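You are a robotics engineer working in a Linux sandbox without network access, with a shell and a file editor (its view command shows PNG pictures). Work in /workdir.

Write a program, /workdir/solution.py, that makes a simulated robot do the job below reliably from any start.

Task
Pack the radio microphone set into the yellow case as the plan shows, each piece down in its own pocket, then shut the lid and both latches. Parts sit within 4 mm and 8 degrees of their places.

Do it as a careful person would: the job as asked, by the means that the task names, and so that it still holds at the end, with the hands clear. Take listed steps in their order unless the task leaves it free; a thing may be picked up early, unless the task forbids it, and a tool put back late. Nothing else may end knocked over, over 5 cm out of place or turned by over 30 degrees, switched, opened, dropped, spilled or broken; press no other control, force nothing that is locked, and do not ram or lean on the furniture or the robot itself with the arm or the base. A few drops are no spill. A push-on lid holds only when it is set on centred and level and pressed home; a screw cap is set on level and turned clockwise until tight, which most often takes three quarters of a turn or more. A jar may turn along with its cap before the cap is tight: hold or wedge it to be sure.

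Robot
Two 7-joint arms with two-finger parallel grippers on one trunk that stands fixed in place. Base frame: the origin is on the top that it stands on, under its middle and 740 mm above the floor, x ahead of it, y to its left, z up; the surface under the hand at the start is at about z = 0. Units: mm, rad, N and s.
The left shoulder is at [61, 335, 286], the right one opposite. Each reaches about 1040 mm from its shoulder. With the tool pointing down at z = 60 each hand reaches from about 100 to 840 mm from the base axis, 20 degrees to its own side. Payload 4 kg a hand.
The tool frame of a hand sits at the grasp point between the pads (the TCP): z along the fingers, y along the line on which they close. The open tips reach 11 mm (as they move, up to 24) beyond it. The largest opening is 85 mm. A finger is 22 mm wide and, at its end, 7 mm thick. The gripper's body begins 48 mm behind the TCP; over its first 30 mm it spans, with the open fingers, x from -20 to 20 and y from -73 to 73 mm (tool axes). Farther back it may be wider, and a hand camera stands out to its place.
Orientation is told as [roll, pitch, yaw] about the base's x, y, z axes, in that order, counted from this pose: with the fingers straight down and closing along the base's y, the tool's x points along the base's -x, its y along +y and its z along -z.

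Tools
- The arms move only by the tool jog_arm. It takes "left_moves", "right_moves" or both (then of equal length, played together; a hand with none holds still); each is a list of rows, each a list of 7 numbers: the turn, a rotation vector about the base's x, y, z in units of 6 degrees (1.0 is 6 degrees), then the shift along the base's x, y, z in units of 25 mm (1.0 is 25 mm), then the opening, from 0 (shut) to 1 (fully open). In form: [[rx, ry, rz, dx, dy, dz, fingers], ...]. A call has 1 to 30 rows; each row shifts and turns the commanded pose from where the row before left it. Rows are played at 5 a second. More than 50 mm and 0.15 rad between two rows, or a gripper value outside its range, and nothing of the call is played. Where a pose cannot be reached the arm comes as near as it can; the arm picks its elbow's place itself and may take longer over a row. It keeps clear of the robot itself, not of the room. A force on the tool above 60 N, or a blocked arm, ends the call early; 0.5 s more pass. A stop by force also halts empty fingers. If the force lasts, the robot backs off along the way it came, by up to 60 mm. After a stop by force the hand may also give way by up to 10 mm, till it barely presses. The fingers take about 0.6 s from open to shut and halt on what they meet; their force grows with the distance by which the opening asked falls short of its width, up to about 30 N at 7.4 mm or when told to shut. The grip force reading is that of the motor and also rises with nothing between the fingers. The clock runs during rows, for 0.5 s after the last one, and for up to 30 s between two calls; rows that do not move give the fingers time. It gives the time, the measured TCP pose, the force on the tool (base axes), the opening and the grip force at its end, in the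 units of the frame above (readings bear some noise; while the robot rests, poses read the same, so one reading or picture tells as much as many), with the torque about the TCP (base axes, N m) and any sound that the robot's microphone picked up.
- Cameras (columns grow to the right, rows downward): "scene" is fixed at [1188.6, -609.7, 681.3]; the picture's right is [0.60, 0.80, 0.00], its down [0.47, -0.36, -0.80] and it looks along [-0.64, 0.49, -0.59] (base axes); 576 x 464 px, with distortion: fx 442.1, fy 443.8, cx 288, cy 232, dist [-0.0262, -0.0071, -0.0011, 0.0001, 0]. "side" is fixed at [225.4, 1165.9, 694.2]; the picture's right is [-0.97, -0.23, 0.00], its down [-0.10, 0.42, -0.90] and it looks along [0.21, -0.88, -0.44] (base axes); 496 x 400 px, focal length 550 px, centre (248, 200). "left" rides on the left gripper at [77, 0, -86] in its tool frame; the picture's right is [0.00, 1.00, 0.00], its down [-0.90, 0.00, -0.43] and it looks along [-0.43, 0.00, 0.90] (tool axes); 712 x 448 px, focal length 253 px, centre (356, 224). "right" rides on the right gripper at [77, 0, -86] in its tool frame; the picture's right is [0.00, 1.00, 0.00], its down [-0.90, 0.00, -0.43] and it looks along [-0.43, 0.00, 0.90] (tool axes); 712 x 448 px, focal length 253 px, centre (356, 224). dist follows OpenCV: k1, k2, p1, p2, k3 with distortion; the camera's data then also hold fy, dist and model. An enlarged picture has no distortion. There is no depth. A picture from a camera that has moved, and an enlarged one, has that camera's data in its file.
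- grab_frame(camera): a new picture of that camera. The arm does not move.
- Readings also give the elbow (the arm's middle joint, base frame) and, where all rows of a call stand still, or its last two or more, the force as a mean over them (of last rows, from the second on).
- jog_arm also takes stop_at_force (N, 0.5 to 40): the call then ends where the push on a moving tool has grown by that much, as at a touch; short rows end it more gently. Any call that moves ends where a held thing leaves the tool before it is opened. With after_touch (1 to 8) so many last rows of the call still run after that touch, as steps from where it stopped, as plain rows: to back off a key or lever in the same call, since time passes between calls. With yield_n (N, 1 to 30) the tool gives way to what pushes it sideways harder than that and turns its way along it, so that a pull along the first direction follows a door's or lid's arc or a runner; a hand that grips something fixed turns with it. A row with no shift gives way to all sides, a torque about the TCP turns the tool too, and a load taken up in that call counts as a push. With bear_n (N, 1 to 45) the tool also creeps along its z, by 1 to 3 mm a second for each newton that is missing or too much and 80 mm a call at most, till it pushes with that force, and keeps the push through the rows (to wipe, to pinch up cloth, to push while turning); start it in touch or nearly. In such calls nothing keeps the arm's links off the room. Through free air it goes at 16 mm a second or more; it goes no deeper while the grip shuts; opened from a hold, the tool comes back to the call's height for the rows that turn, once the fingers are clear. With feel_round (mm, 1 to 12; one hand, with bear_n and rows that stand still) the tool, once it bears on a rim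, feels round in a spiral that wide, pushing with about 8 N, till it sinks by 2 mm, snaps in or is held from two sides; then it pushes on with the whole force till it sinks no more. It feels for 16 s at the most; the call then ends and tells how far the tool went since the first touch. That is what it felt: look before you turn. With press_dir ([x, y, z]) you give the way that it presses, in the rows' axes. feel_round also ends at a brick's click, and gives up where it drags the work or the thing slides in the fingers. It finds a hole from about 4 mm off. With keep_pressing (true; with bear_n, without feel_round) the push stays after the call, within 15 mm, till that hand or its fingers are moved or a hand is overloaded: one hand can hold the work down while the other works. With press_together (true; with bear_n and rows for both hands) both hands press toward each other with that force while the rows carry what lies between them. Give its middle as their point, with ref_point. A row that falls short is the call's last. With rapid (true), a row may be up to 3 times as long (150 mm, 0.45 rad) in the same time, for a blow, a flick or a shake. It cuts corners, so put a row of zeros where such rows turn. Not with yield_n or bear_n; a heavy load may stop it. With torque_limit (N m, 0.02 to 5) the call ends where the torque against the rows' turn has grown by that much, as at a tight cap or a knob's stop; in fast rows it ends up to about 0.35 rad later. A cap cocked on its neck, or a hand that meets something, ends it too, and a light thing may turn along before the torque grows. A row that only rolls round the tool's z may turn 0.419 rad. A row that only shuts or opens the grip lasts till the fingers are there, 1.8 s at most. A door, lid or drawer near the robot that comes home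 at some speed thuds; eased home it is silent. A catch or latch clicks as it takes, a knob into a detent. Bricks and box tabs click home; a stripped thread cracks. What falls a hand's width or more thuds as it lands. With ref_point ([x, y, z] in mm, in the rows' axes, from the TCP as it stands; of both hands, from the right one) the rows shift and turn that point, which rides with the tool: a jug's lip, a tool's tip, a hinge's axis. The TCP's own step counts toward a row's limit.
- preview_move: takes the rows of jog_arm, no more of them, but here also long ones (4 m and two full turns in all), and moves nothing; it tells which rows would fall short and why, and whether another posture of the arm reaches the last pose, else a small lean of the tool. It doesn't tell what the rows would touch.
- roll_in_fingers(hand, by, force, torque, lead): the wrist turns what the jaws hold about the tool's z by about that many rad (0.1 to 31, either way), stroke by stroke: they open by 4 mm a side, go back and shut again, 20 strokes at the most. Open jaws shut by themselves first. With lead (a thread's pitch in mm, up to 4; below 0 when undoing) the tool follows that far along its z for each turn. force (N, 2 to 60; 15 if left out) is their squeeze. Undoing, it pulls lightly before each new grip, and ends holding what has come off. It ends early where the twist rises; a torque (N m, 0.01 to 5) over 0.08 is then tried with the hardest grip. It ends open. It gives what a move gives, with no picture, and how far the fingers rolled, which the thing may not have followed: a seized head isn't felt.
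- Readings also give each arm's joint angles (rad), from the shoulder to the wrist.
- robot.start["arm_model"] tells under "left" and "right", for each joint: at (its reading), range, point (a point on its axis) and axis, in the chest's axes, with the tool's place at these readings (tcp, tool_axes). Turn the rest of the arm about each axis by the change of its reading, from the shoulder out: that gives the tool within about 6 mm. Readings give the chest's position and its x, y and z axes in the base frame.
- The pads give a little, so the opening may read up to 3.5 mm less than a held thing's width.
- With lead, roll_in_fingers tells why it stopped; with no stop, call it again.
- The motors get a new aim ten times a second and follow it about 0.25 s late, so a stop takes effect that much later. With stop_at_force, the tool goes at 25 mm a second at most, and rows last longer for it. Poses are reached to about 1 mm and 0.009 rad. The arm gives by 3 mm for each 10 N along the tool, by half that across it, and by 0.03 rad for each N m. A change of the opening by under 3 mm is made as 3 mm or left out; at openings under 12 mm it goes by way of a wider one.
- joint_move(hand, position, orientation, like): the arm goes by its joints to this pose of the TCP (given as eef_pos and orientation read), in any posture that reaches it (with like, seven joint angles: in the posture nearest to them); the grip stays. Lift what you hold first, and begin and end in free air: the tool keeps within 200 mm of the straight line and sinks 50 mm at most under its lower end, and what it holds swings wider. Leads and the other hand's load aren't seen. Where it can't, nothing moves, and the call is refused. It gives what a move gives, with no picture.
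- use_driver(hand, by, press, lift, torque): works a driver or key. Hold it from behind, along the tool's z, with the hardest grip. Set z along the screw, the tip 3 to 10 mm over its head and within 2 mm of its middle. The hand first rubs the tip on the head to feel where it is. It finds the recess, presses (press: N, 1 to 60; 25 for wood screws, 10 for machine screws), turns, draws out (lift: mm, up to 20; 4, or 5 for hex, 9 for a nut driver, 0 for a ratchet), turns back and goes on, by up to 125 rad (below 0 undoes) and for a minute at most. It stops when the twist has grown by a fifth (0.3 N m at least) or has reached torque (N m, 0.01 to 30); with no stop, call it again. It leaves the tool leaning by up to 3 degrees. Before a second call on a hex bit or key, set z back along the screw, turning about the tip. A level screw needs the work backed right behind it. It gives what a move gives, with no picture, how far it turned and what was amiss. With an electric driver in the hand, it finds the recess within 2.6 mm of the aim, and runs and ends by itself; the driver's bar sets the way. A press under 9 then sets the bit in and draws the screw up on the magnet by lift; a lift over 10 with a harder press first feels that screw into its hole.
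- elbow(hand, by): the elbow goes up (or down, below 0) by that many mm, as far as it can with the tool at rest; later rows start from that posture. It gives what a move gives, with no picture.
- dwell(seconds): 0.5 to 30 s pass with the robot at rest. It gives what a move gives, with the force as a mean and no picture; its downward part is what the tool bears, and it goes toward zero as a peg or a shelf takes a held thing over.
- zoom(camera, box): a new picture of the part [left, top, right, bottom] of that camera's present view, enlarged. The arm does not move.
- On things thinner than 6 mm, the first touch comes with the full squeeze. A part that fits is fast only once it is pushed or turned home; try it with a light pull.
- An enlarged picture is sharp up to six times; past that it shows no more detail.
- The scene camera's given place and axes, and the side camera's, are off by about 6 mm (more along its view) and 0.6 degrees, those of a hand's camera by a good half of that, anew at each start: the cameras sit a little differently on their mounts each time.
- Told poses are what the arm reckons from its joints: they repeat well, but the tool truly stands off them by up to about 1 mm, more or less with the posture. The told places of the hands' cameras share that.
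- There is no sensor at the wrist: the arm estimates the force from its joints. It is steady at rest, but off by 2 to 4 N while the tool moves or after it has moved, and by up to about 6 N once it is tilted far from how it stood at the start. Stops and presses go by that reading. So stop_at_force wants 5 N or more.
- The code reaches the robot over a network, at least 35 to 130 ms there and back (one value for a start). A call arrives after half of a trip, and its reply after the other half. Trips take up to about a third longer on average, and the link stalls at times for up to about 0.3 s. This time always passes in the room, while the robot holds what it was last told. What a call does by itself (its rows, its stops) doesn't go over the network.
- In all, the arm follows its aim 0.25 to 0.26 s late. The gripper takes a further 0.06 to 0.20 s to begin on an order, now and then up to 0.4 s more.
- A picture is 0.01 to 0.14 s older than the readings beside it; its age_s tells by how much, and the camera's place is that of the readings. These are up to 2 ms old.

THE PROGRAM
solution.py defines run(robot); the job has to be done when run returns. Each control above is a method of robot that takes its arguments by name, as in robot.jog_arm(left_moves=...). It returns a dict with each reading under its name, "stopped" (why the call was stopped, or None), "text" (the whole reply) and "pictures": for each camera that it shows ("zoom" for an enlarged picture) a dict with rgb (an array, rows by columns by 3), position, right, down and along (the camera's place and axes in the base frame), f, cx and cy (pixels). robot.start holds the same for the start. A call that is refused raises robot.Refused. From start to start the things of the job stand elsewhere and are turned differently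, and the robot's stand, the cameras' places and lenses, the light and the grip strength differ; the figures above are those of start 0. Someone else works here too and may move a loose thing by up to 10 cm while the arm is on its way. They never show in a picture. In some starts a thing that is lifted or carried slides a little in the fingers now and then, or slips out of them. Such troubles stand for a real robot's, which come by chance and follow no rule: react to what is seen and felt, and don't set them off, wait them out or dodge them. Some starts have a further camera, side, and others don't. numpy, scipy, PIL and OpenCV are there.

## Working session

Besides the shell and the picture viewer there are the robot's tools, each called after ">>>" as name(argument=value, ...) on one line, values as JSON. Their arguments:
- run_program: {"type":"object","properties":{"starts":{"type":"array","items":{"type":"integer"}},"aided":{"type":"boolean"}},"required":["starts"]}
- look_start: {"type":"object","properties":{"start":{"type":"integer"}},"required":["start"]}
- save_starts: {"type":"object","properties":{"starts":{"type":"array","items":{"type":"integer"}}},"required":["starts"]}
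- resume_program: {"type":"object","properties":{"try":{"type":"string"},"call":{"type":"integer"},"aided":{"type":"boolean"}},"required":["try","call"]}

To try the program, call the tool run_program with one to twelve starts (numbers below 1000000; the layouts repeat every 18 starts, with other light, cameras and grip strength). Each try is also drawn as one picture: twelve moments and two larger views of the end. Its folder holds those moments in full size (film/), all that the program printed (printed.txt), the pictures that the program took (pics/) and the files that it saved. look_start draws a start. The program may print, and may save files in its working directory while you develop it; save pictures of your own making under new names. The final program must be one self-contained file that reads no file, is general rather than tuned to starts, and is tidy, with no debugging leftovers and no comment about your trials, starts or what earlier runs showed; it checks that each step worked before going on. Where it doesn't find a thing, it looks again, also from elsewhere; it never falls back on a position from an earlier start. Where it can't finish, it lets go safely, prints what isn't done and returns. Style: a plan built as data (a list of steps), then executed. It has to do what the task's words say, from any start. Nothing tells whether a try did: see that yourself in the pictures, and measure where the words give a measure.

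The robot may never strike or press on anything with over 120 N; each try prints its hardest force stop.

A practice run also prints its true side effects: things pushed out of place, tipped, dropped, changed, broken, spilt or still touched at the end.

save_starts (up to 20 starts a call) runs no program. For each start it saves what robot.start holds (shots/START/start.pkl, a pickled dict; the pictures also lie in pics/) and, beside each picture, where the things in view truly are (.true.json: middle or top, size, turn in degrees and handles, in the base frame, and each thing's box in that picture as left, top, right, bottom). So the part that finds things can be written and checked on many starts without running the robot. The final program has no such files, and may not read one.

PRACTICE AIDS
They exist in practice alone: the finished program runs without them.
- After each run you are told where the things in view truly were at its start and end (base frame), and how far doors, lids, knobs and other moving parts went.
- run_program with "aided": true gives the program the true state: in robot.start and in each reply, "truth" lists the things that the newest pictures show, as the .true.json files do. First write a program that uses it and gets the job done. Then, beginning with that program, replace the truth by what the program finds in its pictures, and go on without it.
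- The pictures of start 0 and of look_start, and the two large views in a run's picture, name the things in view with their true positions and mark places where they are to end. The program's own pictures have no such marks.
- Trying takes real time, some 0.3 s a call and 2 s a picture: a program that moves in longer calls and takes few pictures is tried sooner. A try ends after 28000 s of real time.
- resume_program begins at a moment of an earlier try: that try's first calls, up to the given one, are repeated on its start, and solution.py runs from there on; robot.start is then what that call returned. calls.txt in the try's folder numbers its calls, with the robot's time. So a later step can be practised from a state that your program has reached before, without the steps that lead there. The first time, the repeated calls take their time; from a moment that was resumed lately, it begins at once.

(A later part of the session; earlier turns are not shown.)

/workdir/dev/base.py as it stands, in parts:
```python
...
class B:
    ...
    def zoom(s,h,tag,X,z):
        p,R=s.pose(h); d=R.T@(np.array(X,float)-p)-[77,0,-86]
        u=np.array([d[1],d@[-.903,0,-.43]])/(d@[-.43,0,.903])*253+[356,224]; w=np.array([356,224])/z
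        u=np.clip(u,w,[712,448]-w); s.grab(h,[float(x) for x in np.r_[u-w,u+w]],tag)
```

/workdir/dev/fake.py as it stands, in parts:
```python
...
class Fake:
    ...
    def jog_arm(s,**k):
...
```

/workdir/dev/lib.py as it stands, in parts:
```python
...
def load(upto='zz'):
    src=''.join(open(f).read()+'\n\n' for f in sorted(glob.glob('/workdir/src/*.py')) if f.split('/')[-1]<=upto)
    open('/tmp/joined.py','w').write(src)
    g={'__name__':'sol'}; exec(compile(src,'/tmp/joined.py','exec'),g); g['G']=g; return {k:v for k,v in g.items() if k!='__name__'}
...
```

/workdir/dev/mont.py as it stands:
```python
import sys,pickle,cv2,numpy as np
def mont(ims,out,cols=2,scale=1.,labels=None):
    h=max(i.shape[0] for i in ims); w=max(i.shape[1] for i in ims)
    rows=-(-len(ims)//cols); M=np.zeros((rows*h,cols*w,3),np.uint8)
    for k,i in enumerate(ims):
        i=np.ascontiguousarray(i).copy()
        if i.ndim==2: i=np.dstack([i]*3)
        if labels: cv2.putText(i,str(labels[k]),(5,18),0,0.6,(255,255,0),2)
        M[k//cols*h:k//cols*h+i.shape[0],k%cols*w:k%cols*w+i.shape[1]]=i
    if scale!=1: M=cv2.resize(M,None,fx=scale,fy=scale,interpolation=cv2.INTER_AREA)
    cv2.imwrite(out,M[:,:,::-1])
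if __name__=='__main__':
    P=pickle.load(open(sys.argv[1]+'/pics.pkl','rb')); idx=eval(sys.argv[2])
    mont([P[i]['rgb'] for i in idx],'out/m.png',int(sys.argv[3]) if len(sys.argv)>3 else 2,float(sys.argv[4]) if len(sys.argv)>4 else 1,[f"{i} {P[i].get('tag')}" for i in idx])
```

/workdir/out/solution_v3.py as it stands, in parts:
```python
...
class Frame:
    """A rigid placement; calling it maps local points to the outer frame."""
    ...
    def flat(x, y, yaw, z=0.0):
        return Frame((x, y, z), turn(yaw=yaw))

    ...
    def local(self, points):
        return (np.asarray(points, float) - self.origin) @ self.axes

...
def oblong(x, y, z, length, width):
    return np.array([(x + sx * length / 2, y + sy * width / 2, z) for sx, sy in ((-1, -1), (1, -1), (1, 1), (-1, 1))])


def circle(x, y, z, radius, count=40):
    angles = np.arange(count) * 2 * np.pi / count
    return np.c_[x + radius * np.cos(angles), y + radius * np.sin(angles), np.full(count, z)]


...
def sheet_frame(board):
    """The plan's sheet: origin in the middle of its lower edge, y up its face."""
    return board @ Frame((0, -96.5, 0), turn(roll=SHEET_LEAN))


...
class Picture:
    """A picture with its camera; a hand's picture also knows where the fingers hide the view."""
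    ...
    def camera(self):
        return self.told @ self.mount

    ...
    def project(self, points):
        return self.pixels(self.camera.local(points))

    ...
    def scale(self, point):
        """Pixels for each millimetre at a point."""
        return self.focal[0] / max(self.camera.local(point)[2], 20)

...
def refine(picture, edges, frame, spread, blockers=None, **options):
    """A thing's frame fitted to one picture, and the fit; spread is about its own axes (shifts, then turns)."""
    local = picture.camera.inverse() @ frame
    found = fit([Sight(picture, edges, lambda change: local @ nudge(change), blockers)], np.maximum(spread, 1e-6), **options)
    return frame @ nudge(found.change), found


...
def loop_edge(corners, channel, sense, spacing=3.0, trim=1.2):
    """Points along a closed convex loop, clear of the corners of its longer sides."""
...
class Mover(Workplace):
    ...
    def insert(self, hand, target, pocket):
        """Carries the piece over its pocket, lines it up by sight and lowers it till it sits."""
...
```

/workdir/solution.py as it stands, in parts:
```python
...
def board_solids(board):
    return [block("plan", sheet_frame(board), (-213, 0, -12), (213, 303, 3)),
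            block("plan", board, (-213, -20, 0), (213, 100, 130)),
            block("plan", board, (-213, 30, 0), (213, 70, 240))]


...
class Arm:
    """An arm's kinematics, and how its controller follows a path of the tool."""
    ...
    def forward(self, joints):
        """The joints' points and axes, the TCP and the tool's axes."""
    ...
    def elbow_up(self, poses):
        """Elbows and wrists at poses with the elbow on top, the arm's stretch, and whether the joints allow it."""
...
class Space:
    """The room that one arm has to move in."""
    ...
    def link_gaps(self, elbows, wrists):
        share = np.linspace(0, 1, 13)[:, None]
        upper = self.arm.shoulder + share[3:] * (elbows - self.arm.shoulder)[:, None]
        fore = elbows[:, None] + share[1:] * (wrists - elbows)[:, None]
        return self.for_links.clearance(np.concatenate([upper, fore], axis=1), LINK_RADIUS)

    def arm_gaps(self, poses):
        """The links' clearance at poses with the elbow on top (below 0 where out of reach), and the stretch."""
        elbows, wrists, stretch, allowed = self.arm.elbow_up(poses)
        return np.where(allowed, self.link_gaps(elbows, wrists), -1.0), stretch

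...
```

View /workdir/out/k140.png

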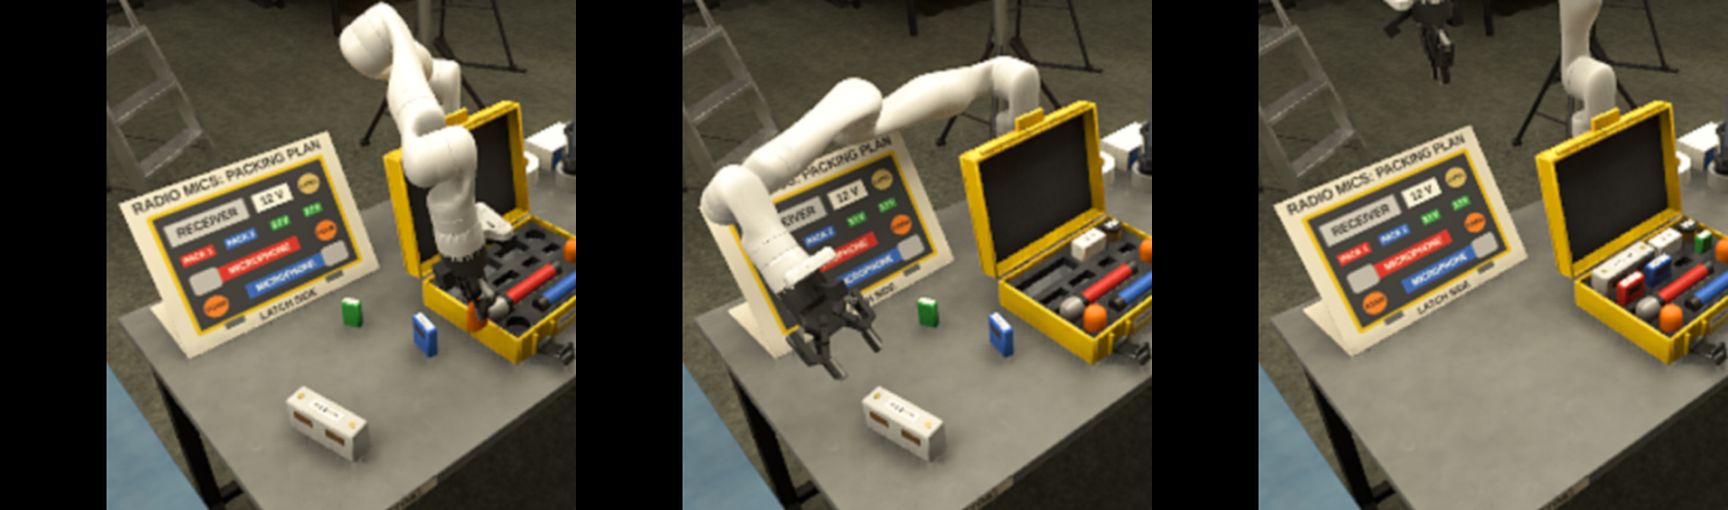

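```bash
cd /workdir/runs/032_start140; awk '$2>490 && $2<640' calls.txt | tr '\n' ';' | cut -c1-3500; echo; cat ../../dev/build.py; ls ../../dev
```

```text
297 491.9 s jog_arm;298 493.1 s dwell;299 493.2 s grab_frame;300 494.4 s jog_arm;301 495.5 s dwell;302 498.9 s jog_arm;303 500.1 s dwell;304 502.1 s jog_arm;305 503.2 s dwell;306 503.5 s preview_move;307 510.0 s jog_arm;308 511.2 s dwell;309 511.7 s preview_move;310 515.7 s jog_arm;311 516.8 s dwell;312 516.9 s grab_frame;313 517.9 s zoom;314 518.5 s preview_move;315 522.7 s jog_arm;316 523.8 s dwell;317 523.9 s grab_frame;318 525.1 s jog_arm;319 526.3 s dwell;320 529.5 s jog_arm;321 530.6 s dwell;322 532.4 s jog_arm;323 533.5 s dwell;324 535.8 s jog_arm;325 536.9 s dwell;326 537.1 s preview_move;327 543.1 s jog_arm;328 544.3 s dwell;329 544.4 s grab_frame;330 544.8 s preview_move;331 545.8 s jog_arm;332 546.9 s dwell;333 549.8 s jog_arm;334 550.9 s dwell;335 551.0 s grab_frame;336 552.1 s jog_arm;337 553.2 s dwell;338 555.0 s jog_arm;339 556.2 s dwell;340 557.2 s jog_arm;341 558.4 s dwell;342 560.0 s jog_arm;343 561.1 s dwell;344 561.3 s grab_frame;345 561.9 s preview_move;346 568.6 s jog_arm;347 574.4 s jog_arm;348 575.6 s dwell;349 578.1 s joint_move;350 579.1 s preview_move;351 584.4 s jog_arm;352 585.6 s dwell;353 585.7 s grab_frame;354 586.7 s jog_arm;355 587.8 s dwell;356 590.4 s jog_arm;357 591.6 s dwell;358 592.8 s jog_arm;359 593.9 s dwell;360 595.8 s jog_arm;361 596.9 s dwell;362 597.1 s preview_move;363 602.6 s jog_arm;364 603.7 s dwell;365 603.8 s grab_frame;366 604.2 s preview_move;367 605.0 s jog_arm;368 606.2 s dwell;369 609.0 s jog_arm;370 610.2 s dwell;371 610.3 s grab_frame;372 611.3 s jog_arm;373 612.4 s dwell;374 614.3 s jog_arm;375 615.4 s dwell;376 616.4 s jog_arm;377 617.6 s dwell;378 619.2 s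 jog_arm;379 620.3 s dwell;380 620.4 s grab_frame;381 621.9 s preview_move;382 627.7 s jog_arm;383 628.8 s dwell;384 629.0 s grab_frame;385 629.9 s jog_arm;386 631.0 s dwell;387 633.7 s jog_arm;388 634.8 s dwell;389 636.2 s jog_arm;390 637.4 s dwell;391 639.2 s jog_arm;

import glob,sys
src='\n\n'.join(open(f).read().rstrip('\n')+'\n' for f in sorted(glob.glob('/workdir/src/*.py')))
src=src.replace("import Rotation\n\n\n#","import Rotation\n\n#")
for extra in sys.argv[1:]: src+='\n\n'+open('/workdir/dev/'+extra+'.py').read()
compile(src,'solution.py','exec'); open('/workdir/solution.py','w').write(src); print(len(src.splitlines()),'lines')
a1.py
a10.py
a11.py
a12.py
a13.py
a14.py
a15.py
a2.py
a3.py
a4.py
a5.py
a6.py
a7.py
a8.py
a9.py
base.py
brief.sh
build.py
c1.py
c2.py
c3.py
c4.py
c5.py
c6.py
debug.py
drops.py
e1.py
edit1.py
edit2.py
edit3.py
endcheck.py
ex1.py
ex10.py
ex11.py
ex2.py
ex3.py
ex4.py
ex5.py
ex6.py
ex7.py
ex8.py
ex9.py
fake.py
h1.py
h2.py
h3.py
h4.py
h5.py
k1.py
kin0.py
l1.py
l2.py
l3.py
l4.py
lib.py
m1.py
m2.py
m3.py
m4.py
m5.py
m6.py
m7.py
m8.py
m9.py
mont.py
o1.py
o2.py
o3.py
o4.py
o5.py
only_survey.py
p1.py
p2.py
p3.py
q1.py
q2.py
q3.py
q4.py
q5.py
q6.py
r1.py
s1.py
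s2.py
s3.py
s4.py
show.py
show2.py
show3.py
sub.py
summ.py
t1.py
t2.py
t3.py
t4.py
tools.py
v1.py
v2.py
v3.py
v4.py
v5.py
v6.py
v7.py
v8.py
vis.py
watches.py
x1.py
x2.py
```

```bash
cd /workdir; cat runs/032_start140/pics/317_right.json 2>/dev/null | cut -c1-600; ls runs/032_start140/pics | grep png | awk -F_ '$1>280 && $1<460' | tr '\n' ' '; cat > dev/b140.py <<'E'
import sys,glob,json,numpy as np
sys.path.insert(0,'/workdir/out')
import solution_v3 as S
from PIL import Image
for f in sorted(glob.glob('/workdir/runs/032_start140/pics/*.png')):
    n=int(f.split('/')[-1][:3])
    if not 200<n<520: continue
    j=json.load(open(f[:-4]+'.json')); j['rgb']=np.array(Image.open(f).convert('RGB'))
    p=S.Picture(j)
    out=[]
    for b in (S.Frame.flat(458,-648,np.radians(134)),S.Frame.flat(443,-653,np.radians(140))):
        fr,fit=S.refine(p,S.sheet_edges,b,(5,5,0,0,0,0.03),reaches=(8,5,3))
        out.append((fit.support,fit.count,fr))
    s,c,fr=max(out,key=lambda o:o[0])
    if c>40: print(f.split('/')[-1],round(s,2),c,fr.origin[:2].round(),round(np.degrees(fr.yaw),1),np.round(j['position']))
E
python dev/b140.py
```

```text
283_right.png 289_right.png 299_right.png 303_right.png 315_right.png 322_right.png 331_right.png 335_right.png 349_right.png 350_zoom.png 355_right.png 367_right.png 374_right.png 383_right.png 393_right.png 405_right.png 411_right.png 421_right.png 425_right.png 438_right.png 444_right.png 453_right.png 457_right.png 349_right.png 0.77 64 [ 450. -645.] 138.7 [ 700. -451.  334.]
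494_left.png 0.26 150 [ 446. -651.] 139.6 [  69. -134.  156.]
```

```bash
cd /workdir; python - <<'E'
import sys,json,numpy as np,cv2
sys.path[:0]=['/workdir/out','/workdir/dev']
import solution_v3 as S
from mont import mont
from PIL import Image
ims=[];L=[]
for n in (349,355,367,383,393,405):
    f=f'runs/032_start140/pics/{n}_right'
    j=json.load(open(f+'.json')); j['rgb']=np.array(Image.open(f+'.png').convert('RGB')); p=S.Picture(j); im=j['rgb'].copy()
    for b,c in ((S.Frame.flat(458,-648,np.radians(134)),(0,255,0)),(S.Frame.flat(443,-653,np.radians(140)),(255,0,255))):
        pts=S.loop_edge(S.sheet_frame(b)(S.oblong(0,151,0,426,303)),None,0,6.).points
        pts=pts[p.camera.local(pts)[:,2]>20]
        for q in p.project(pts): cv2.circle(im,tuple(int(v) for v in q),1,c,-1)
    ims.append(im); L.append(f"{n} {np.round(j['position'])}")
mont(ims,'out/m.png',2,1,L)
E
grep -c . runs/032_start140/calls.txt; grep "grab_frame\|zoom" runs/032_start140/calls.txt | awk '$1>280 && $1<400' | tr '\n' ';'
```

```text
683
286 475.2 s grab_frame;295 485.5 s grab_frame;299 493.2 s grab_frame;312 516.9 s grab_frame;313 517.9 s zoom;317 523.9 s grab_frame;329 544.4 s grab_frame;335 551.0 s grab_frame;344 561.3 s grab_frame;353 585.7 s grab_frame;365 603.8 s grab_frame;371 610.3 s grab_frame;380 620.4 s grab_frame;384 629.0 s grab_frame;396 648.2 s grab_frame;
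```

View /workdir/out/m.png

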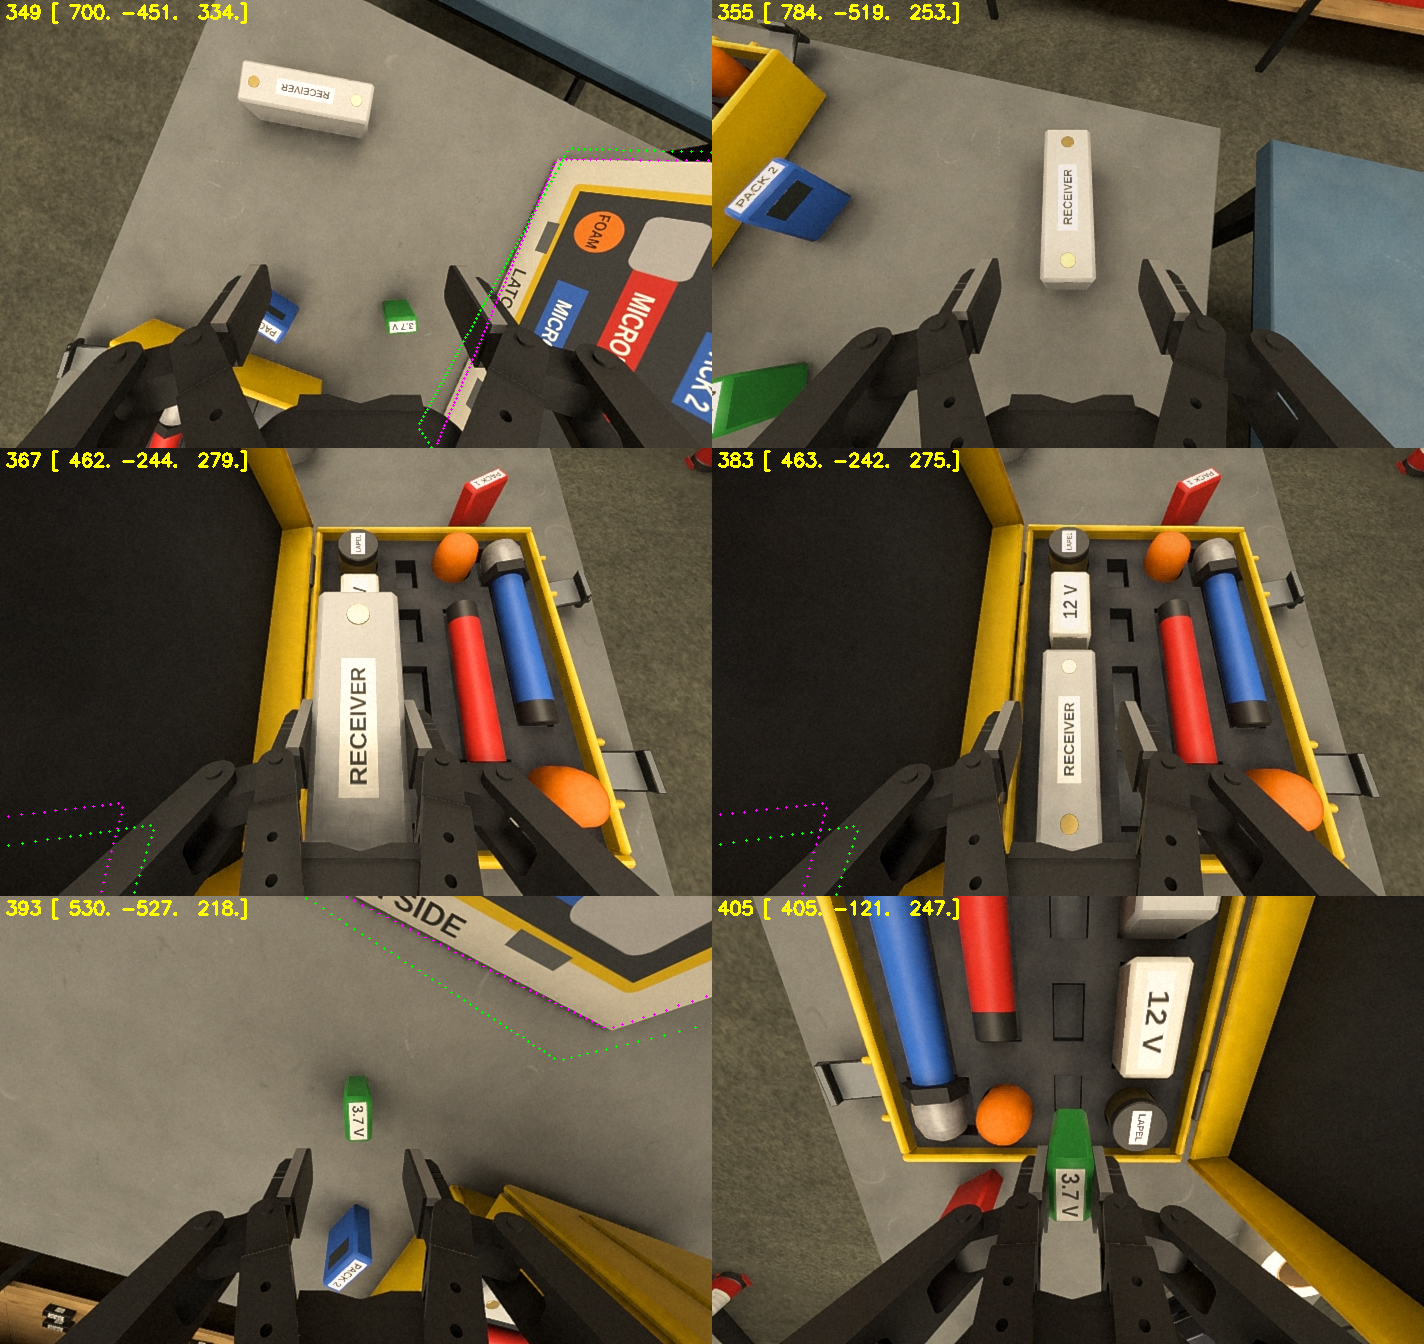

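```bash
cd /workdir; awk '$1>284 && $1<312' runs/032_start140/calls.txt | tr '\n' ';'; cat > dev/probe.py <<'E'


def run(robot):
    import pickle
    s = robot.start
    pickle.dump({k: v for k, v in s.items()}, open("state.pkl", "wb"))
    print(s["text"])
    for name in ("scene", "side"):
        try:
            r = robot.grab_frame(camera=name)
            print([(t.get("name"), t.get("middle"), t.get("turn")) for t in r.get("truth", []) if "plan" in str(t)])
        except robot.Refused as e:
            print(e)
    robot.zoom(camera="scene", box=[0, 20, 330, 286])
E
python dev/build.py probe
```

```text
285 475.1 s dwell;286 475.2 s grab_frame;287 476.2 s jog_arm;288 477.4 s dwell;289 479.2 s jog_arm;290 480.3 s dwell;291 481.4 s jog_arm;292 482.5 s dwell;293 484.2 s jog_arm;294 485.3 s dwell;295 485.5 s grab_frame;296 485.9 s preview_move;297 491.9 s jog_arm;298 493.1 s dwell;299 493.2 s grab_frame;300 494.4 s jog_arm;301 495.5 s dwell;302 498.9 s jog_arm;303 500.1 s dwell;304 502.1 s jog_arm;305 503.2 s dwell;306 503.5 s preview_move;307 510.0 s jog_arm;308 511.2 s dwell;309 511.7 s preview_move;310 515.7 s jog_arm;311 516.8 s dwell;2496 lines
```

>>> resume_program(try="032_start140", call=302, aided=true)

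```text
start 140: the program ran to its end; ended at 499 s after 3 calls; force stops 0; side effects: none; picture: runs/033_start140/film.png
truly, at the start (base frame, mm): yellow case middle [444.0, -124.0, 31.0], turned 139.0 degrees; radio receiver middle [830.0, -438.0, 32.0], turned 60.0 degrees; mains adapter middle [221.0, 27.0, 28.0], turned 20.0 degrees; lapel tin middle [113.0, 93.0, 26.0], turned 152.0 degrees; red belt pack middle [319.0, 94.0, 33.0], turned -100.0 degrees; blue belt pack middle [613.0, -306.0, 33.0], turned 37.0 degrees; spare cell middle [555.0, -453.0, 29.0], turned 74.0 degrees; windshield middle [785.0, -367.0, 30.0], turned 106.0 degrees; windshield middle [211.0, 133.0, 30.0], turned 179.0 degrees; red vocal microphone middle [785.0, -241.0, 19.0], turned -46.0 degrees; blue vocal microphone middle [340.0, 225.0, 19.0], turned 132.0 degrees; yellow case lid middle [326.0, -263.0, 183.0], turned to 100.0 degrees (shut 0.0, open 100.0); yellow case right latch middle [478.0, 70.0, 23.0], turned to 70.0 degrees (shut 0.0, open 70.0); packing plan middle [458.0, -648.0, 133.0], turned 134.0 degrees; yellow case left latch middle [630.0, -60.0, 23.0], turned to 70.0 degrees (shut 0.0, open 70.0)
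truly, at the end (base frame, mm): yellow case middle [444.0, -124.0, 31.0], turned 139.0 degrees; radio receiver middle [830.0, -438.0, 32.0], turned 60.0 degrees; mains adapter middle [361.0, -151.0, 54.0], turned 139.0 degrees; lapel tin middle [303.0, -104.0, 52.0], turned 139.0 degrees; red belt pack middle [319.0, 94.0, 33.0], turned -100.0 degrees; blue belt pack middle [613.0, -306.0, 33.0], turned 37.0 degrees; spare cell middle [555.0, -453.0, 29.0], turned 74.0 degrees; windshield middle [588.0, -135.0, 56.0], turned -30.0 degrees; windshield middle [374.0, -26.0, 56.0], turned 54.0 degrees; red vocal microphone middle [496.0, -128.0, 54.0], turned -41.0 degrees; blue vocal microphone middle [468.0, -34.0, 54.0], turned 139.0 degrees; packing plan middle [449.0, -647.0, 133.0], turned 139.0 degrees; yellow case left latch middle [630.0, -60.0, 23.0], turned to 70.0 degrees (shut 0.0, open 70.0)
truly, parts that move: yellow case lid turns from 0 (shut) to 100 (open) degrees: 100 at the start, 100 to 100 on the way, 100 at the end; yellow case right latch turns from 0 (shut) to 70 (open) degrees: 70 at the start, 70 to 70 on the way, 70 at the end; yellow case left latch turns from 0 (shut) to 70 (open) degrees: 70 at the start, 70 to 70 on the way, 70 at the end
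time_s: 498.9
left_eef_pos: [259.9, 599.8, 386.5]
left_orientation: [0.003, -0.005, -2.215]
left_contact_force: [-0.9, -0.1, -1.0]
left_ft_torque: [0.03, 0.03, 0.19]
left_opening: 50.0
left_gripper_force: 0.1
left_joint angles: [-0.735, 0.049, 0.218, 1.555, -0.014, 1.545, 0.028]
left_elbow: [72.9, 349.1, 705.9]
right_eef_pos: [825.1, -446.3, 55.3]
right_orientation: [-0.01, 0.789, -2.101]
right_contact_force: [1.2, 0.9, 1.0]
right_ft_torque: [-0.11, 0.0, 0.13]
right_opening: 70.4
right_gripper_force: 0.1
right_joint angles: [-0.529, 1.506, -0.789, 0.312, 0.0, 1.314, 1.524]
right_elbow: [418.9, -548.1, 317.1]
right joints allow a turn about the tool's z of: [4.538, -1.571]
the right upper arm leant on something, up to 46 N
chest position: [-0.0, -0.1, 285.7]
chest axes: [[1.0, 0.0, 0.0], [0.0, 1.0, 0.0], [0.0, 0.0, 1.0]]
hardest press of base, trunk or arm so far: 41 N
[('packing plan', None, None)]
[('packing plan', None, None)]
```

```bash
cd /workdir; cp out/solution_v3.py solution.py; ls runs/033_start140 runs/033_start140/pics; cat > dev/b141.py <<'E'
import sys,pickle,numpy as np
sys.path.insert(0,'/workdir/out')
import solution_v3 as S
np.set_printoptions(precision=2,suppress=True,linewidth=160)
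s=pickle.load(open('/workdir/runs/033_start140/state.pkl','rb'))
print([k for k in s])
for k in s:
    if k not in('pictures','text','arm_model','truth') and not k.startswith(('left','right')): print(k,s[k])
s0=pickle.load(open('/workdir/shots/14/start.pkl','rb'))
arm=S.Arm('right',s if 'arm_model' in s else s0)
q=np.array(s['right_joint angles']); pts,_,tcp,ax=arm.forward(q); print(pts,tcp)
pose=np.r_[s['right_eef_pos'],s['right_orientation']]
for b in ((458,-648,134),(449,-647,139)):
    B=S.Frame.flat(b[0],b[1],np.radians(b[2])); sp=S.Space(arm,S.board_solids(B))
    print(b,'actual',sp.link_gaps(pts[3][None],pts[5][None]),'elbow up',sp.arm_gaps(pose[None]),arm.elbow_up(pose[None])[0])
    print('top corners',S.sheet_frame(B)([(-213,303,0),(213,303,0)]))
E
python dev/b141.py; grep -l "leant" runs/*/log.txt runs/*/moves.txt runs/*/printed.txt 2>/dev/null | head; cat dev/debug.py
```

```text
runs/033_start140:
calls.txt
film
film.png
pics
printed.txt
solution.py
state.pkl

runs/033_start140/pics:
341_scene.json
341_scene.png
342_side.json
342_side.png
343_zoom.json
343_zoom.png
['stopped', 'text', 'time_s', 'left_eef_pos', 'left_orientation', 'left_contact_force', 'left_ft_torque', 'left_opening', 'left_gripper_force', 'left_joint angles', 'left_elbow', 'right_eef_pos', 'right_orientation', 'right_contact_force', 'right_ft_torque', 'right_opening', 'right_gripper_force', 'right_joint angles', 'right_elbow', "right joints allow a turn about the tool's z of", 'the right upper arm leant on something, up to 46 N', 'chest position', 'chest axes', 'hardest press of base, trunk or arm so far', 'truth', 'pictures', 'arm_model']
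stopped None
time_s 498.9
the right upper arm leant on something, up to 46 N 
chest position [-0.0, -0.1, 285.7]
chest axes [[1.0, 0.0, 0.0], [0.0, 1.0, 0.0], [0.0, 0.0, 1.0]]
hardest press of base, trunk or arm so far 41 N
[[  60.   -330.1   157.4 ]
 [  57.28 -334.72  285.7 ]
 [ 235.35 -446.15  299.31]
 [ 418.64 -548.09  317.36]
 [ 617.03 -606.19  289.77]
 [ 716.89 -637.63  273.52]
 [ 775.39 -534.31  155.52]] [ 825.08 -446.68   55.29]
(458, -648, 134) actual [25.76] elbow up (array([40.], dtype=float32), array([725.09])) [[ 438.03 -507.19  339.34]]
top corners [[ 568.05 -837.83  263.72]
 [ 272.13 -531.39  263.72]]
(449, -647, 139) actual [40.] elbow up (array([40.], dtype=float32), array([725.09])) [[ 438.03 -507.19  339.34]]
top corners [[ 575.18 -826.52  263.72]
 [ 253.67 -547.04  263.72]]
runs/033_start140/printed.txt
# ================= development wrapper
import pickle as _pk, time as _time, traceback as _tb, functools as _ft
_N={'radio receiver':RECEIVER,'mains adapter':ADAPTER,'lapel tin':TIN,'red belt pack':RED_PACK,'blue belt pack':BLUE_PACK,'spare cell':CELL,'windshield':WINDSHIELD,'red vocal microphone':RED_MIC,'blue vocal microphone':BLUE_MIC}
class _D: last=None; text=''; reply={}; cmd={}; pics=[]; truth=[]; t=0; calls=0; job=None; stack=[]
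_LOG=open('log.txt','w'); _MV=open('moves.txt','w')
def _log(*a): print(f'[{_D.calls} {_D.t:.0f}s]',*a,flush=True,file=_LOG)
class _R:
    def __init__(s,r): s.r=r; s.start=r.start; s.Refused=r.Refused; _D.truth=r.start.get('truth') or []
    def __getattr__(s,n):
        f=getattr(s.r,n)
        def g(**k):
            try: d=f(**k)
            except s.r.Refused as e: _log('REFUSED',n,e); raise
            _D.text=d.get('text','').replace('\n',' '); _D.reply=d
            _D.calls+=1; _D.t=d.get('time_s',_D.t)
            if d.get('truth') and n in('grab_frame','zoom'): _D.truth=d['truth']
            if d.get('stopped') and 'as much as was asked' not in d['stopped']: _log('  STOP',n,d['stopped'][:200])
            if d.get('heard'): _log('  HEARD',d['heard'])
            for sd in('left','right'):
                if _D.job and (h:=_D.job.hands[sd=='right']).load and h.load.kind is WINDSHIELD and sd+'_opening' in d: print(_D.calls,f'{_D.t:.1f} GRIP',n,sd,round(h.grip,1),d[sd+'_opening'],d[sd+'_gripper_force'],d[sd+'_eef_pos'],_D.stack[-1:],d.get('stopped'),file=_MV,flush=True)
                if sd+'_eef_pos' not in d: continue
                rows=k.get(sd+'_moves'); m=np.array(d[sd+'_eef_pos'])
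                if rows is not None and sd in _D.cmd: _D.cmd[sd]=_D.cmd[sd]+25*np.array(rows)[:,3:6].sum(0)
                if rows is not None or k.get('hand')==sd: print(_D.calls,f'{_D.t:.1f}',n,sd,len(rows or []),'pos',m,'err',(m-_D.cmd.get(sd,m)).round(1),'open',d[sd+'_opening'],'F',d[sd+'_contact_force'],{a:b for a,b in k.items() if 'moves' not in a and n=='jog_arm'},d.get('stopped'),_D.stack[-1:],file=_MV,flush=True)
                if sd not in _D.cmd or (d.get('stopped') and rows is not None) or k.get('hand')==sd: _D.cmd[sd]=m
            return d
        return g
_look=Hand.look
def _look2(self,*a,**k):
    p=_look(self,*a,**k)
    _D.pics.append(dict(jpg=cv2.imencode('.png',p.rgb)[1],position=p.told.origin,right=p.told.axes[:,0],down=p.told.axes[:,1],along=p.told.axes[:,2],f=p.focal[0],cx=p.centre[0]+.5,cy=p.centre[1]+.5,tcp=p.tool.origin,R=p.tool.axes,opening=p.opening,cam=self.side,truth=_D.truth,tag=_D.stack[-1] if _D.stack else '',call=_D.calls,mount=(self.mount.origin,self.mount.axes),state=_state()))
    p.index=len(_D.pics)-1
    return p
Hand.look=_look2
def _state():
    j=_D.job
    if not j: return None
    s=j.scene; F=lambda f: None if f is None else (f.origin,f.axes)
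    return dict(case=F(s.case and s.case.frame),lid=s.case and s.case.lid,board=F(s.board),pieces=[(p.kind.name,F(p.frame),POCKETS.index(p.pocket) if p.pocket else None,F(p.seat)) for p in s.pieces],mounts=[F(h.mount) for h in j.hands],joints=[h.joints for h in j.hands],aims=[h.aim for h in j.hands],spots=list(j.spots))
def _vs(kind,frame):
    c=[t for t in _D.truth if _N.get(t['name']) is kind]
    if not c or frame is None: return ''
    t=min(c,key=lambda t:np.linalg.norm(frame.origin-t['centre']))
    return f"err {(frame.origin-t['centre']).round(1)} {np.degrees(wrap(frame.yaw-np.radians(t['yaw']))):.1f} tilt {t.get('tilt')}"
def _case(f):
    t=[t for t in _D.truth if t['name']=='yellow case']
    return f"case {f.origin[:2].round(1)} {np.degrees(f.yaw):.2f}"+(f" err {(f.origin-t[0]['centre'])[:2].round(1)} {np.degrees(wrap(f.yaw-np.radians(t[0]['yaw']))):.1f}" if t else '')
def _watch(owner,name,show=None,quiet=False):
    get=(lambda:owner[name]) if isinstance(owner,dict) else (lambda:getattr(owner,name))
    try: f=get()
    except (KeyError,AttributeError): return
    def g(*a,**k):
        if a and isinstance(a[0],Workplace): _D.job=a[0]
        _D.stack.append(name); t0=_time.process_time()
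        try: r=f(*a,**k)
        except Setback as e:
            if not getattr(e,'told',0): _log(name,'SETBACK',e); e.told=1
            raise
        finally: _D.stack.pop()
        m=show(r,*a,**k) if show else ''
        if m is not None and not quiet: _log(name,m,f'cpu {_time.process_time()-t0:.1f}' if _time.process_time()-t0>1.5 else '')
        return r
    owner.__setitem__(name,g) if isinstance(owner,dict) else setattr(owner,name,g)
_G=globals()
exec(open('/workdir/dev/watches.py').read())
_run=run
def run(robot):
    try:
        if 'arm_model' in robot.start: _pk.dump(robot.start,open('start.pkl','wb'))
        _run(_R(robot))
    except Exception: print(_tb.format_exc())
    finally: _pk.dump(_D.pics,open('pics.pkl','wb')); _log('END cpu',round(_time.process_time()),'pics',len(_D.pics))

def _restore(robot,run,index):
    import os
    d=_pk.load(open(f'/workdir/runs/{run}/pics.pkl','rb'))[index]; st=d['state']
    p=f'/workdir/runs/{run}/start.pkl'; robot.start=_pk.load(open(p if os.path.exists(p) else f"/workdir/shots/{run.split('start')[1]}/start.pkl",'rb')); _pk.dump(robot.start,open('start.pkl','wb'))
    j=Job(robot); _D.job=j; r=robot.dwell(seconds=.5); _D.calls=d['call']+1; s=j.scene
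    s.case=Case(Frame(*st['case'])); s.case.lid=st['lid']; s.board=Frame(*st['board'])
    for n,f,pk,se in st['pieces']:
        p=Piece(next(k for k in THE_SET if k.name==n),Frame(*f)); s.pieces.append(p)
        if pk is not None: p.pocket=POCKETS[pk]; p.seat=Frame(*se)
    j.spots=[np.array(t['centre'])*(1,1,0) for t in robot.start.get('truth') or [] if t['name'] in _N] if 'spots' not in st else st['spots']
    for h,m,a in zip(j.hands,st['mounts'],st['aims']): h.mount=Frame(*m); h.aim=a; h.read(r); h.aim=h.pose; h.grip=h.opening if h.opening<84 else 85.
    return j
```

```bash
cd /workdir; python - <<'E'
import sys,json,pickle,numpy as np,cv2
sys.path[:0]=['/workdir/out','/workdir/dev']
import solution_v3 as S
from mont import mont
from PIL import Image
s=pickle.load(open('runs/033_start140/state.pkl','rb'))
arm=S.Arm('right',s); pts=arm.forward(np.array(s['right_joint angles']))[0]
ims=[]
for n in ('343_zoom','342_side'):
    f=f'runs/033_start140/pics/{n}'
    j=json.load(open(f+'.json')); j['rgb']=np.array(Image.open(f+'.png').convert('RGB')); p=S.Picture(j); k=1.5; im=cv2.resize(j['rgb'],None,fx=k,fy=k,interpolation=cv2.INTER_CUBIC)
    for b,c in ((S.Frame.flat(449,-647,np.radians(139)),(255,0,255)),):
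        P=S.loop_edge(S.sheet_frame(b)(S.oblong(0,151,0,426,303)),None,0,6.).points
        for q in p.project(P): cv2.circle(im,tuple(int(v*k) for v in q),1,c,-1)
    for a,b in ((1,3),(3,5)):
        for t in np.linspace(0,1,4):
            P=pts[a]+t*(pts[b]-pts[a]); cv2.circle(im,tuple(int(v*k) for v in p.project(P)),int(47*p.scale(P)*k),(0,255,0),1)
    ims.append(im)
mont(ims,'out/m.png',2,1)
print([t for t in s['truth'] if 'plan' in t['name']])
E
```

```text
[{'name': 'packing plan', 'centre': [449.0, -647.0, 133.0], 'size': [420.0, 193.0, 265.0], 'yaw': 139.0, 'tilt': 0, 'foot_top_z': [0.0, 265.0]}]
```

View /workdir/out/m.png

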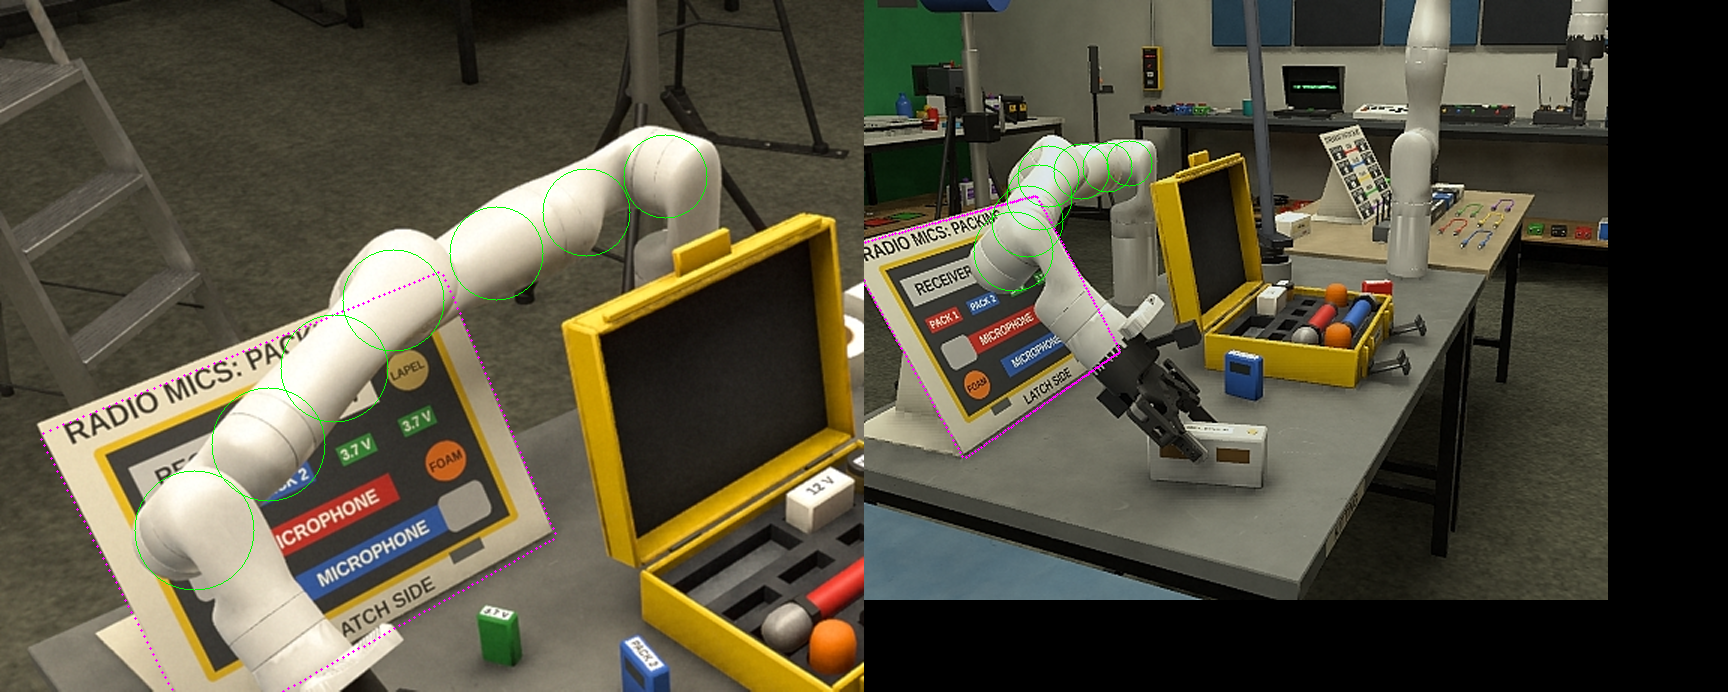

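```bash
cd /workdir; python dev/build.py probe
```

```text
2496 lines
```

>>> resume_program(try="032_start140", call=297, aided=false)

```text
start 140: the program ran to its end; ended at 492 s after 3 calls; force stops 0; side effects: none; picture: runs/034_start140/film.png
truly, at the start (base frame, mm): yellow case middle [444.0, -124.0, 31.0], turned 139.0 degrees; radio receiver middle [830.0, -438.0, 32.0], turned 60.0 degrees; mains adapter middle [221.0, 27.0, 28.0], turned 20.0 degrees; lapel tin middle [113.0, 93.0, 26.0], turned 152.0 degrees; red belt pack middle [319.0, 94.0, 33.0], turned -100.0 degrees; blue belt pack middle [613.0, -306.0, 33.0], turned 37.0 degrees; spare cell middle [555.0, -453.0, 29.0], turned 74.0 degrees; windshield middle [785.0, -367.0, 30.0], turned 106.0 degrees; windshield middle [211.0, 133.0, 30.0], turned 179.0 degrees; red vocal microphone middle [785.0, -241.0, 19.0], turned -46.0 degrees; blue vocal microphone middle [340.0, 225.0, 19.0], turned 132.0 degrees; yellow case lid middle [326.0, -263.0, 183.0], turned to 100.0 degrees (shut 0.0, open 100.0); yellow case right latch middle [478.0, 70.0, 23.0], turned to 70.0 degrees (shut 0.0, open 70.0); packing plan middle [458.0, -648.0, 133.0], turned 134.0 degrees; yellow case left latch middle [630.0, -60.0, 23.0], turned to 70.0 degrees (shut 0.0, open 70.0)
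truly, at the end (base frame, mm): yellow case middle [444.0, -124.0, 31.0], turned 139.0 degrees; radio receiver middle [830.0, -438.0, 32.0], turned 60.0 degrees; mains adapter middle [361.0, -151.0, 54.0], turned 139.0 degrees; lapel tin middle [303.0, -104.0, 52.0], turned 139.0 degrees; red belt pack middle [319.0, 94.0, 33.0], turned -100.0 degrees; blue belt pack middle [613.0, -306.0, 33.0], turned 37.0 degrees; spare cell middle [555.0, -453.0, 29.0], turned 74.0 degrees; windshield middle [588.0, -135.0, 56.0], turned -30.0 degrees; windshield middle [374.0, -26.0, 56.0], turned 54.0 degrees; red vocal microphone middle [496.0, -128.0, 54.0], turned -41.0 degrees; blue vocal microphone middle [468.0, -34.0, 54.0], turned 139.0 degrees; packing plan middle [458.0, -648.0, 133.0], turned 134.0 degrees
truly, parts that move: yellow case lid turns from 0 (shut) to 100 (open) degrees: 100 at the start, 100 to 100 on the way, 100 at the end; yellow case right latch turns from 0 (shut) to 70 (open) degrees: 70 at the start, 70 to 70 on the way, 70 at the end; yellow case left latch turns from 0 (shut) to 70 (open) degrees: 70 at the start, 70 to 70 on the way, 70 at the end
time_s: 491.9
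left_eef_pos: [259.9, 599.8, 386.5]
left_orientation: [0.003, -0.005, -2.215]
left_contact_force: [-0.9, 0.0, 0.0]
left_ft_torque: [0.04, 0.05, 0.13]
left_opening: 50.0
left_gripper_force: 0.1
left_joint angles: [-0.737, 0.049, 0.218, 1.555, -0.014, 1.545, 0.028]
left_elbow: [72.9, 349.1, 705.9]
right_eef_pos: [787.4, -512.1, 134.2]
right_orientation: [0.005, 0.787, -2.089]
right_contact_force: [-0.3, 1.6, -0.6]
right_ft_torque: [-0.11, -0.08, -0.16]
right_opening: 70.4
right_gripper_force: 0.1
right_joint angles: [-0.644, 1.389, -0.808, 0.34, 0.005, 1.44, 1.527]
right_elbow: [385.9, -584.1, 366.1]
right joints allow a turn about the tool's z of: [4.712, -1.571]
chest position: [-0.0, -0.1, 285.7]
chest axes: [[1.0, 0.0, 0.0], [0.0, 1.0, 0.0], [0.0, 0.0, 1.0]]
[]
[]
```

```bash
cd /workdir; cat > dev/probe2.py <<'E'


def run(robot):
    import pickle
    s = robot.start
    a = np.array(s["right_eef_pos"]); b = np.array([829.6, -438.5, 46.0])
    step = (b - a) / 12
    out = []
    for k in range(12):
        r = robot.jog_arm(right_moves=[[0, 0, 0, *(step / 25), 70.4 / 85]])
        msg = [l for l in r["text"].splitlines() if "leant" in l or "hardest" in l]
        print(k, r["right_eef_pos"], r["right_elbow"], r["right_joint angles"], r["right_contact_force"], r["stopped"], msg)
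        out.append(r["right_joint angles"])
        if msg and not any(isinstance(o, str) for o in out):
            robot.zoom(camera="scene", box=[60, 40, 260, 201]); robot.zoom(camera="side", box=[40, 60, 220, 205]); out.append("x")
    pickle.dump(out, open("q.pkl", "wb"))
E
python dev/build.py probe2
```

```text
2498 lines
```

>>> resume_program(try="032_start140", call=297, aided=false)

```text
start 140: the program ran to its end; ended at 503 s after 14 calls; force stops 0; side effects: none; picture: runs/035_start140/film.png
truly, at the start (base frame, mm): yellow case middle [444.0, -124.0, 31.0], turned 139.0 degrees; radio receiver middle [830.0, -438.0, 32.0], turned 60.0 degrees; mains adapter middle [221.0, 27.0, 28.0], turned 20.0 degrees; lapel tin middle [113.0, 93.0, 26.0], turned 152.0 degrees; red belt pack middle [319.0, 94.0, 33.0], turned -100.0 degrees; blue belt pack middle [613.0, -306.0, 33.0], turned 37.0 degrees; spare cell middle [555.0, -453.0, 29.0], turned 74.0 degrees; windshield middle [785.0, -367.0, 30.0], turned 106.0 degrees; windshield middle [211.0, 133.0, 30.0], turned 179.0 degrees; red vocal microphone middle [785.0, -241.0, 19.0], turned -46.0 degrees; blue vocal microphone middle [340.0, 225.0, 19.0], turned 132.0 degrees; yellow case lid middle [326.0, -263.0, 183.0], turned to 100.0 degrees (shut 0.0, open 100.0); yellow case right latch middle [478.0, 70.0, 23.0], turned to 70.0 degrees (shut 0.0, open 70.0); packing plan middle [458.0, -648.0, 133.0], turned 134.0 degrees; yellow case left latch middle [630.0, -60.0, 23.0], turned to 70.0 degrees (shut 0.0, open 70.0)
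truly, at the end (base frame, mm): yellow case middle [444.0, -124.0, 31.0], turned 139.0 degrees; radio receiver middle [830.0, -438.0, 32.0], turned 60.0 degrees; mains adapter middle [361.0, -151.0, 54.0], turned 139.0 degrees; lapel tin middle [303.0, -104.0, 52.0], turned 139.0 degrees; red belt pack middle [319.0, 94.0, 33.0], turned -100.0 degrees; blue belt pack middle [613.0, -306.0, 33.0], turned 37.0 degrees; spare cell middle [555.0, -453.0, 29.0], turned 74.0 degrees; windshield middle [588.0, -135.0, 56.0], turned -30.0 degrees; windshield middle [374.0, -26.0, 56.0], turned 54.0 degrees; red vocal microphone middle [496.0, -128.0, 54.0], turned -41.0 degrees; blue vocal microphone middle [468.0, -34.0, 54.0], turned 139.0 degrees; packing plan middle [444.0, -648.0, 133.0], turned 142.0 degrees; yellow case left latch middle [630.0, -60.0, 23.0], turned to 70.0 degrees (shut 0.0, open 70.0)
truly, parts that move: yellow case lid turns from 0 (shut) to 100 (open) degrees: 100 at the start, 100 to 100 on the way, 100 at the end; yellow case right latch turns from 0 (shut) to 70 (open) degrees: 70 at the start, 70 to 70 on the way, 70 at the end; yellow case left latch turns from 0 (shut) to 70 (open) degrees: 70 at the start, 70 to 70 on the way, 70 at the end
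0 [791.4, -505.9, 127.4] [388.1, -580.9, 363.0] [-0.635, 1.396, -0.805, 0.349, 0.005, 1.421, 1.527] [-0.2, -0.9, 0.6] None []
1 [795.1, -500.0, 119.8] [392.1, -578.0, 359.0] [-0.625, 1.407, -0.803, 0.349, 0.005, 1.408, 1.527] [0.1, 0.4, 0.7] None []
2 [797.6, -494.0, 113.5] [392.8, -577.2, 358.0] [-0.621, 1.41, -0.801, 0.365, 0.003, 1.386, 1.527] [-2.2, 0.9, 2.3] None ['the right upper arm leant on something, up to 10 N']
3 [801.6, -489.9, 108.0] [394.9, -575.1, 355.2] [-0.613, 1.417, -0.799, 0.365, 0.003, 1.372, 1.527] [0.9, -0.8, 0.9] None ['the right upper arm leant on something, up to 18 N']
4 [805.3, -483.5, 102.2] [397.9, -571.9, 351.9] [-0.604, 1.424, -0.798, 0.372, 0.003, 1.353, 1.527] [0.6, 0.0, 2.0] None ['the right upper arm leant on something, up to 22 N']
5 [809.0, -476.3, 96.1] [401.0, -569.0, 349.0] [-0.595, 1.431, -0.796, 0.377, 0.003, 1.337, 1.527] [1.1, 0.3, 2.3] None ['the right upper arm leant on something, up to 28 N']
6 [813.7, -470.9, 90.6] [404.0, -565.2, 345.1] [-0.581, 1.442, -0.794, 0.365, 0.003, 1.33, 1.527] [0.9, -0.5, 2.6] None ['the right upper arm leant on something, up to 35 N', 'hardest press of base, trunk or arm so far: 35 N']
7 [817.9, -463.9, 84.1] [407.9, -560.8, 341.0] [-0.569, 1.45, -0.791, 0.363, 0.003, 1.316, 1.527] [-0.2, -0.5, 1.9] None ['the right upper arm leant on something, up to 37 N', 'hardest press of base, trunk or arm so far: 36 N']
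8 [820.9, -456.3, 76.8] [410.2, -557.1, 337.0] [-0.559, 1.459, -0.791, 0.367, 0.002, 1.3, 1.529] [1.1, 0.5, 2.2] None ['the right upper arm leant on something, up to 38 N', 'hardest press of base, trunk or arm so far: 38 N']
9 [824.6, -455.5, 78.1] [412.1, -554.9, 337.0] [-0.552, 1.459, -0.789, 0.358, 0.003, 1.295, 1.531] [-0.5, 1.2, 1.3] stopped in row 1 (right hand): the arm was blocked; the commanded pose is now the measured one ['the right upper arm leant on something, up to 48 N', 'hardest press of base, trunk or arm so far: 41 N']
10 [827.9, -449.3, 69.4] [415.1, -552.0, 332.1] [-0.541, 1.473, -0.789, 0.356, 0.002, 1.281, 1.532] [2.1, 0.7, 0.6] None ['hardest press of base, trunk or arm so far: 41 N']
11 [830.8, -442.1, 61.0] [418.0, -548.0, 326.9] [-0.531, 1.485, -0.787, 0.354, 0.002, 1.269, 1.532] [0.1, -0.6, 1.7] None ['hardest press of base, trunk or arm so far: 41 N']
```

```bash
cd /workdir; cp out/solution_v3.py solution.py; ls runs | tail -3
```

```text
033_start140
034_start140
035_start140
```

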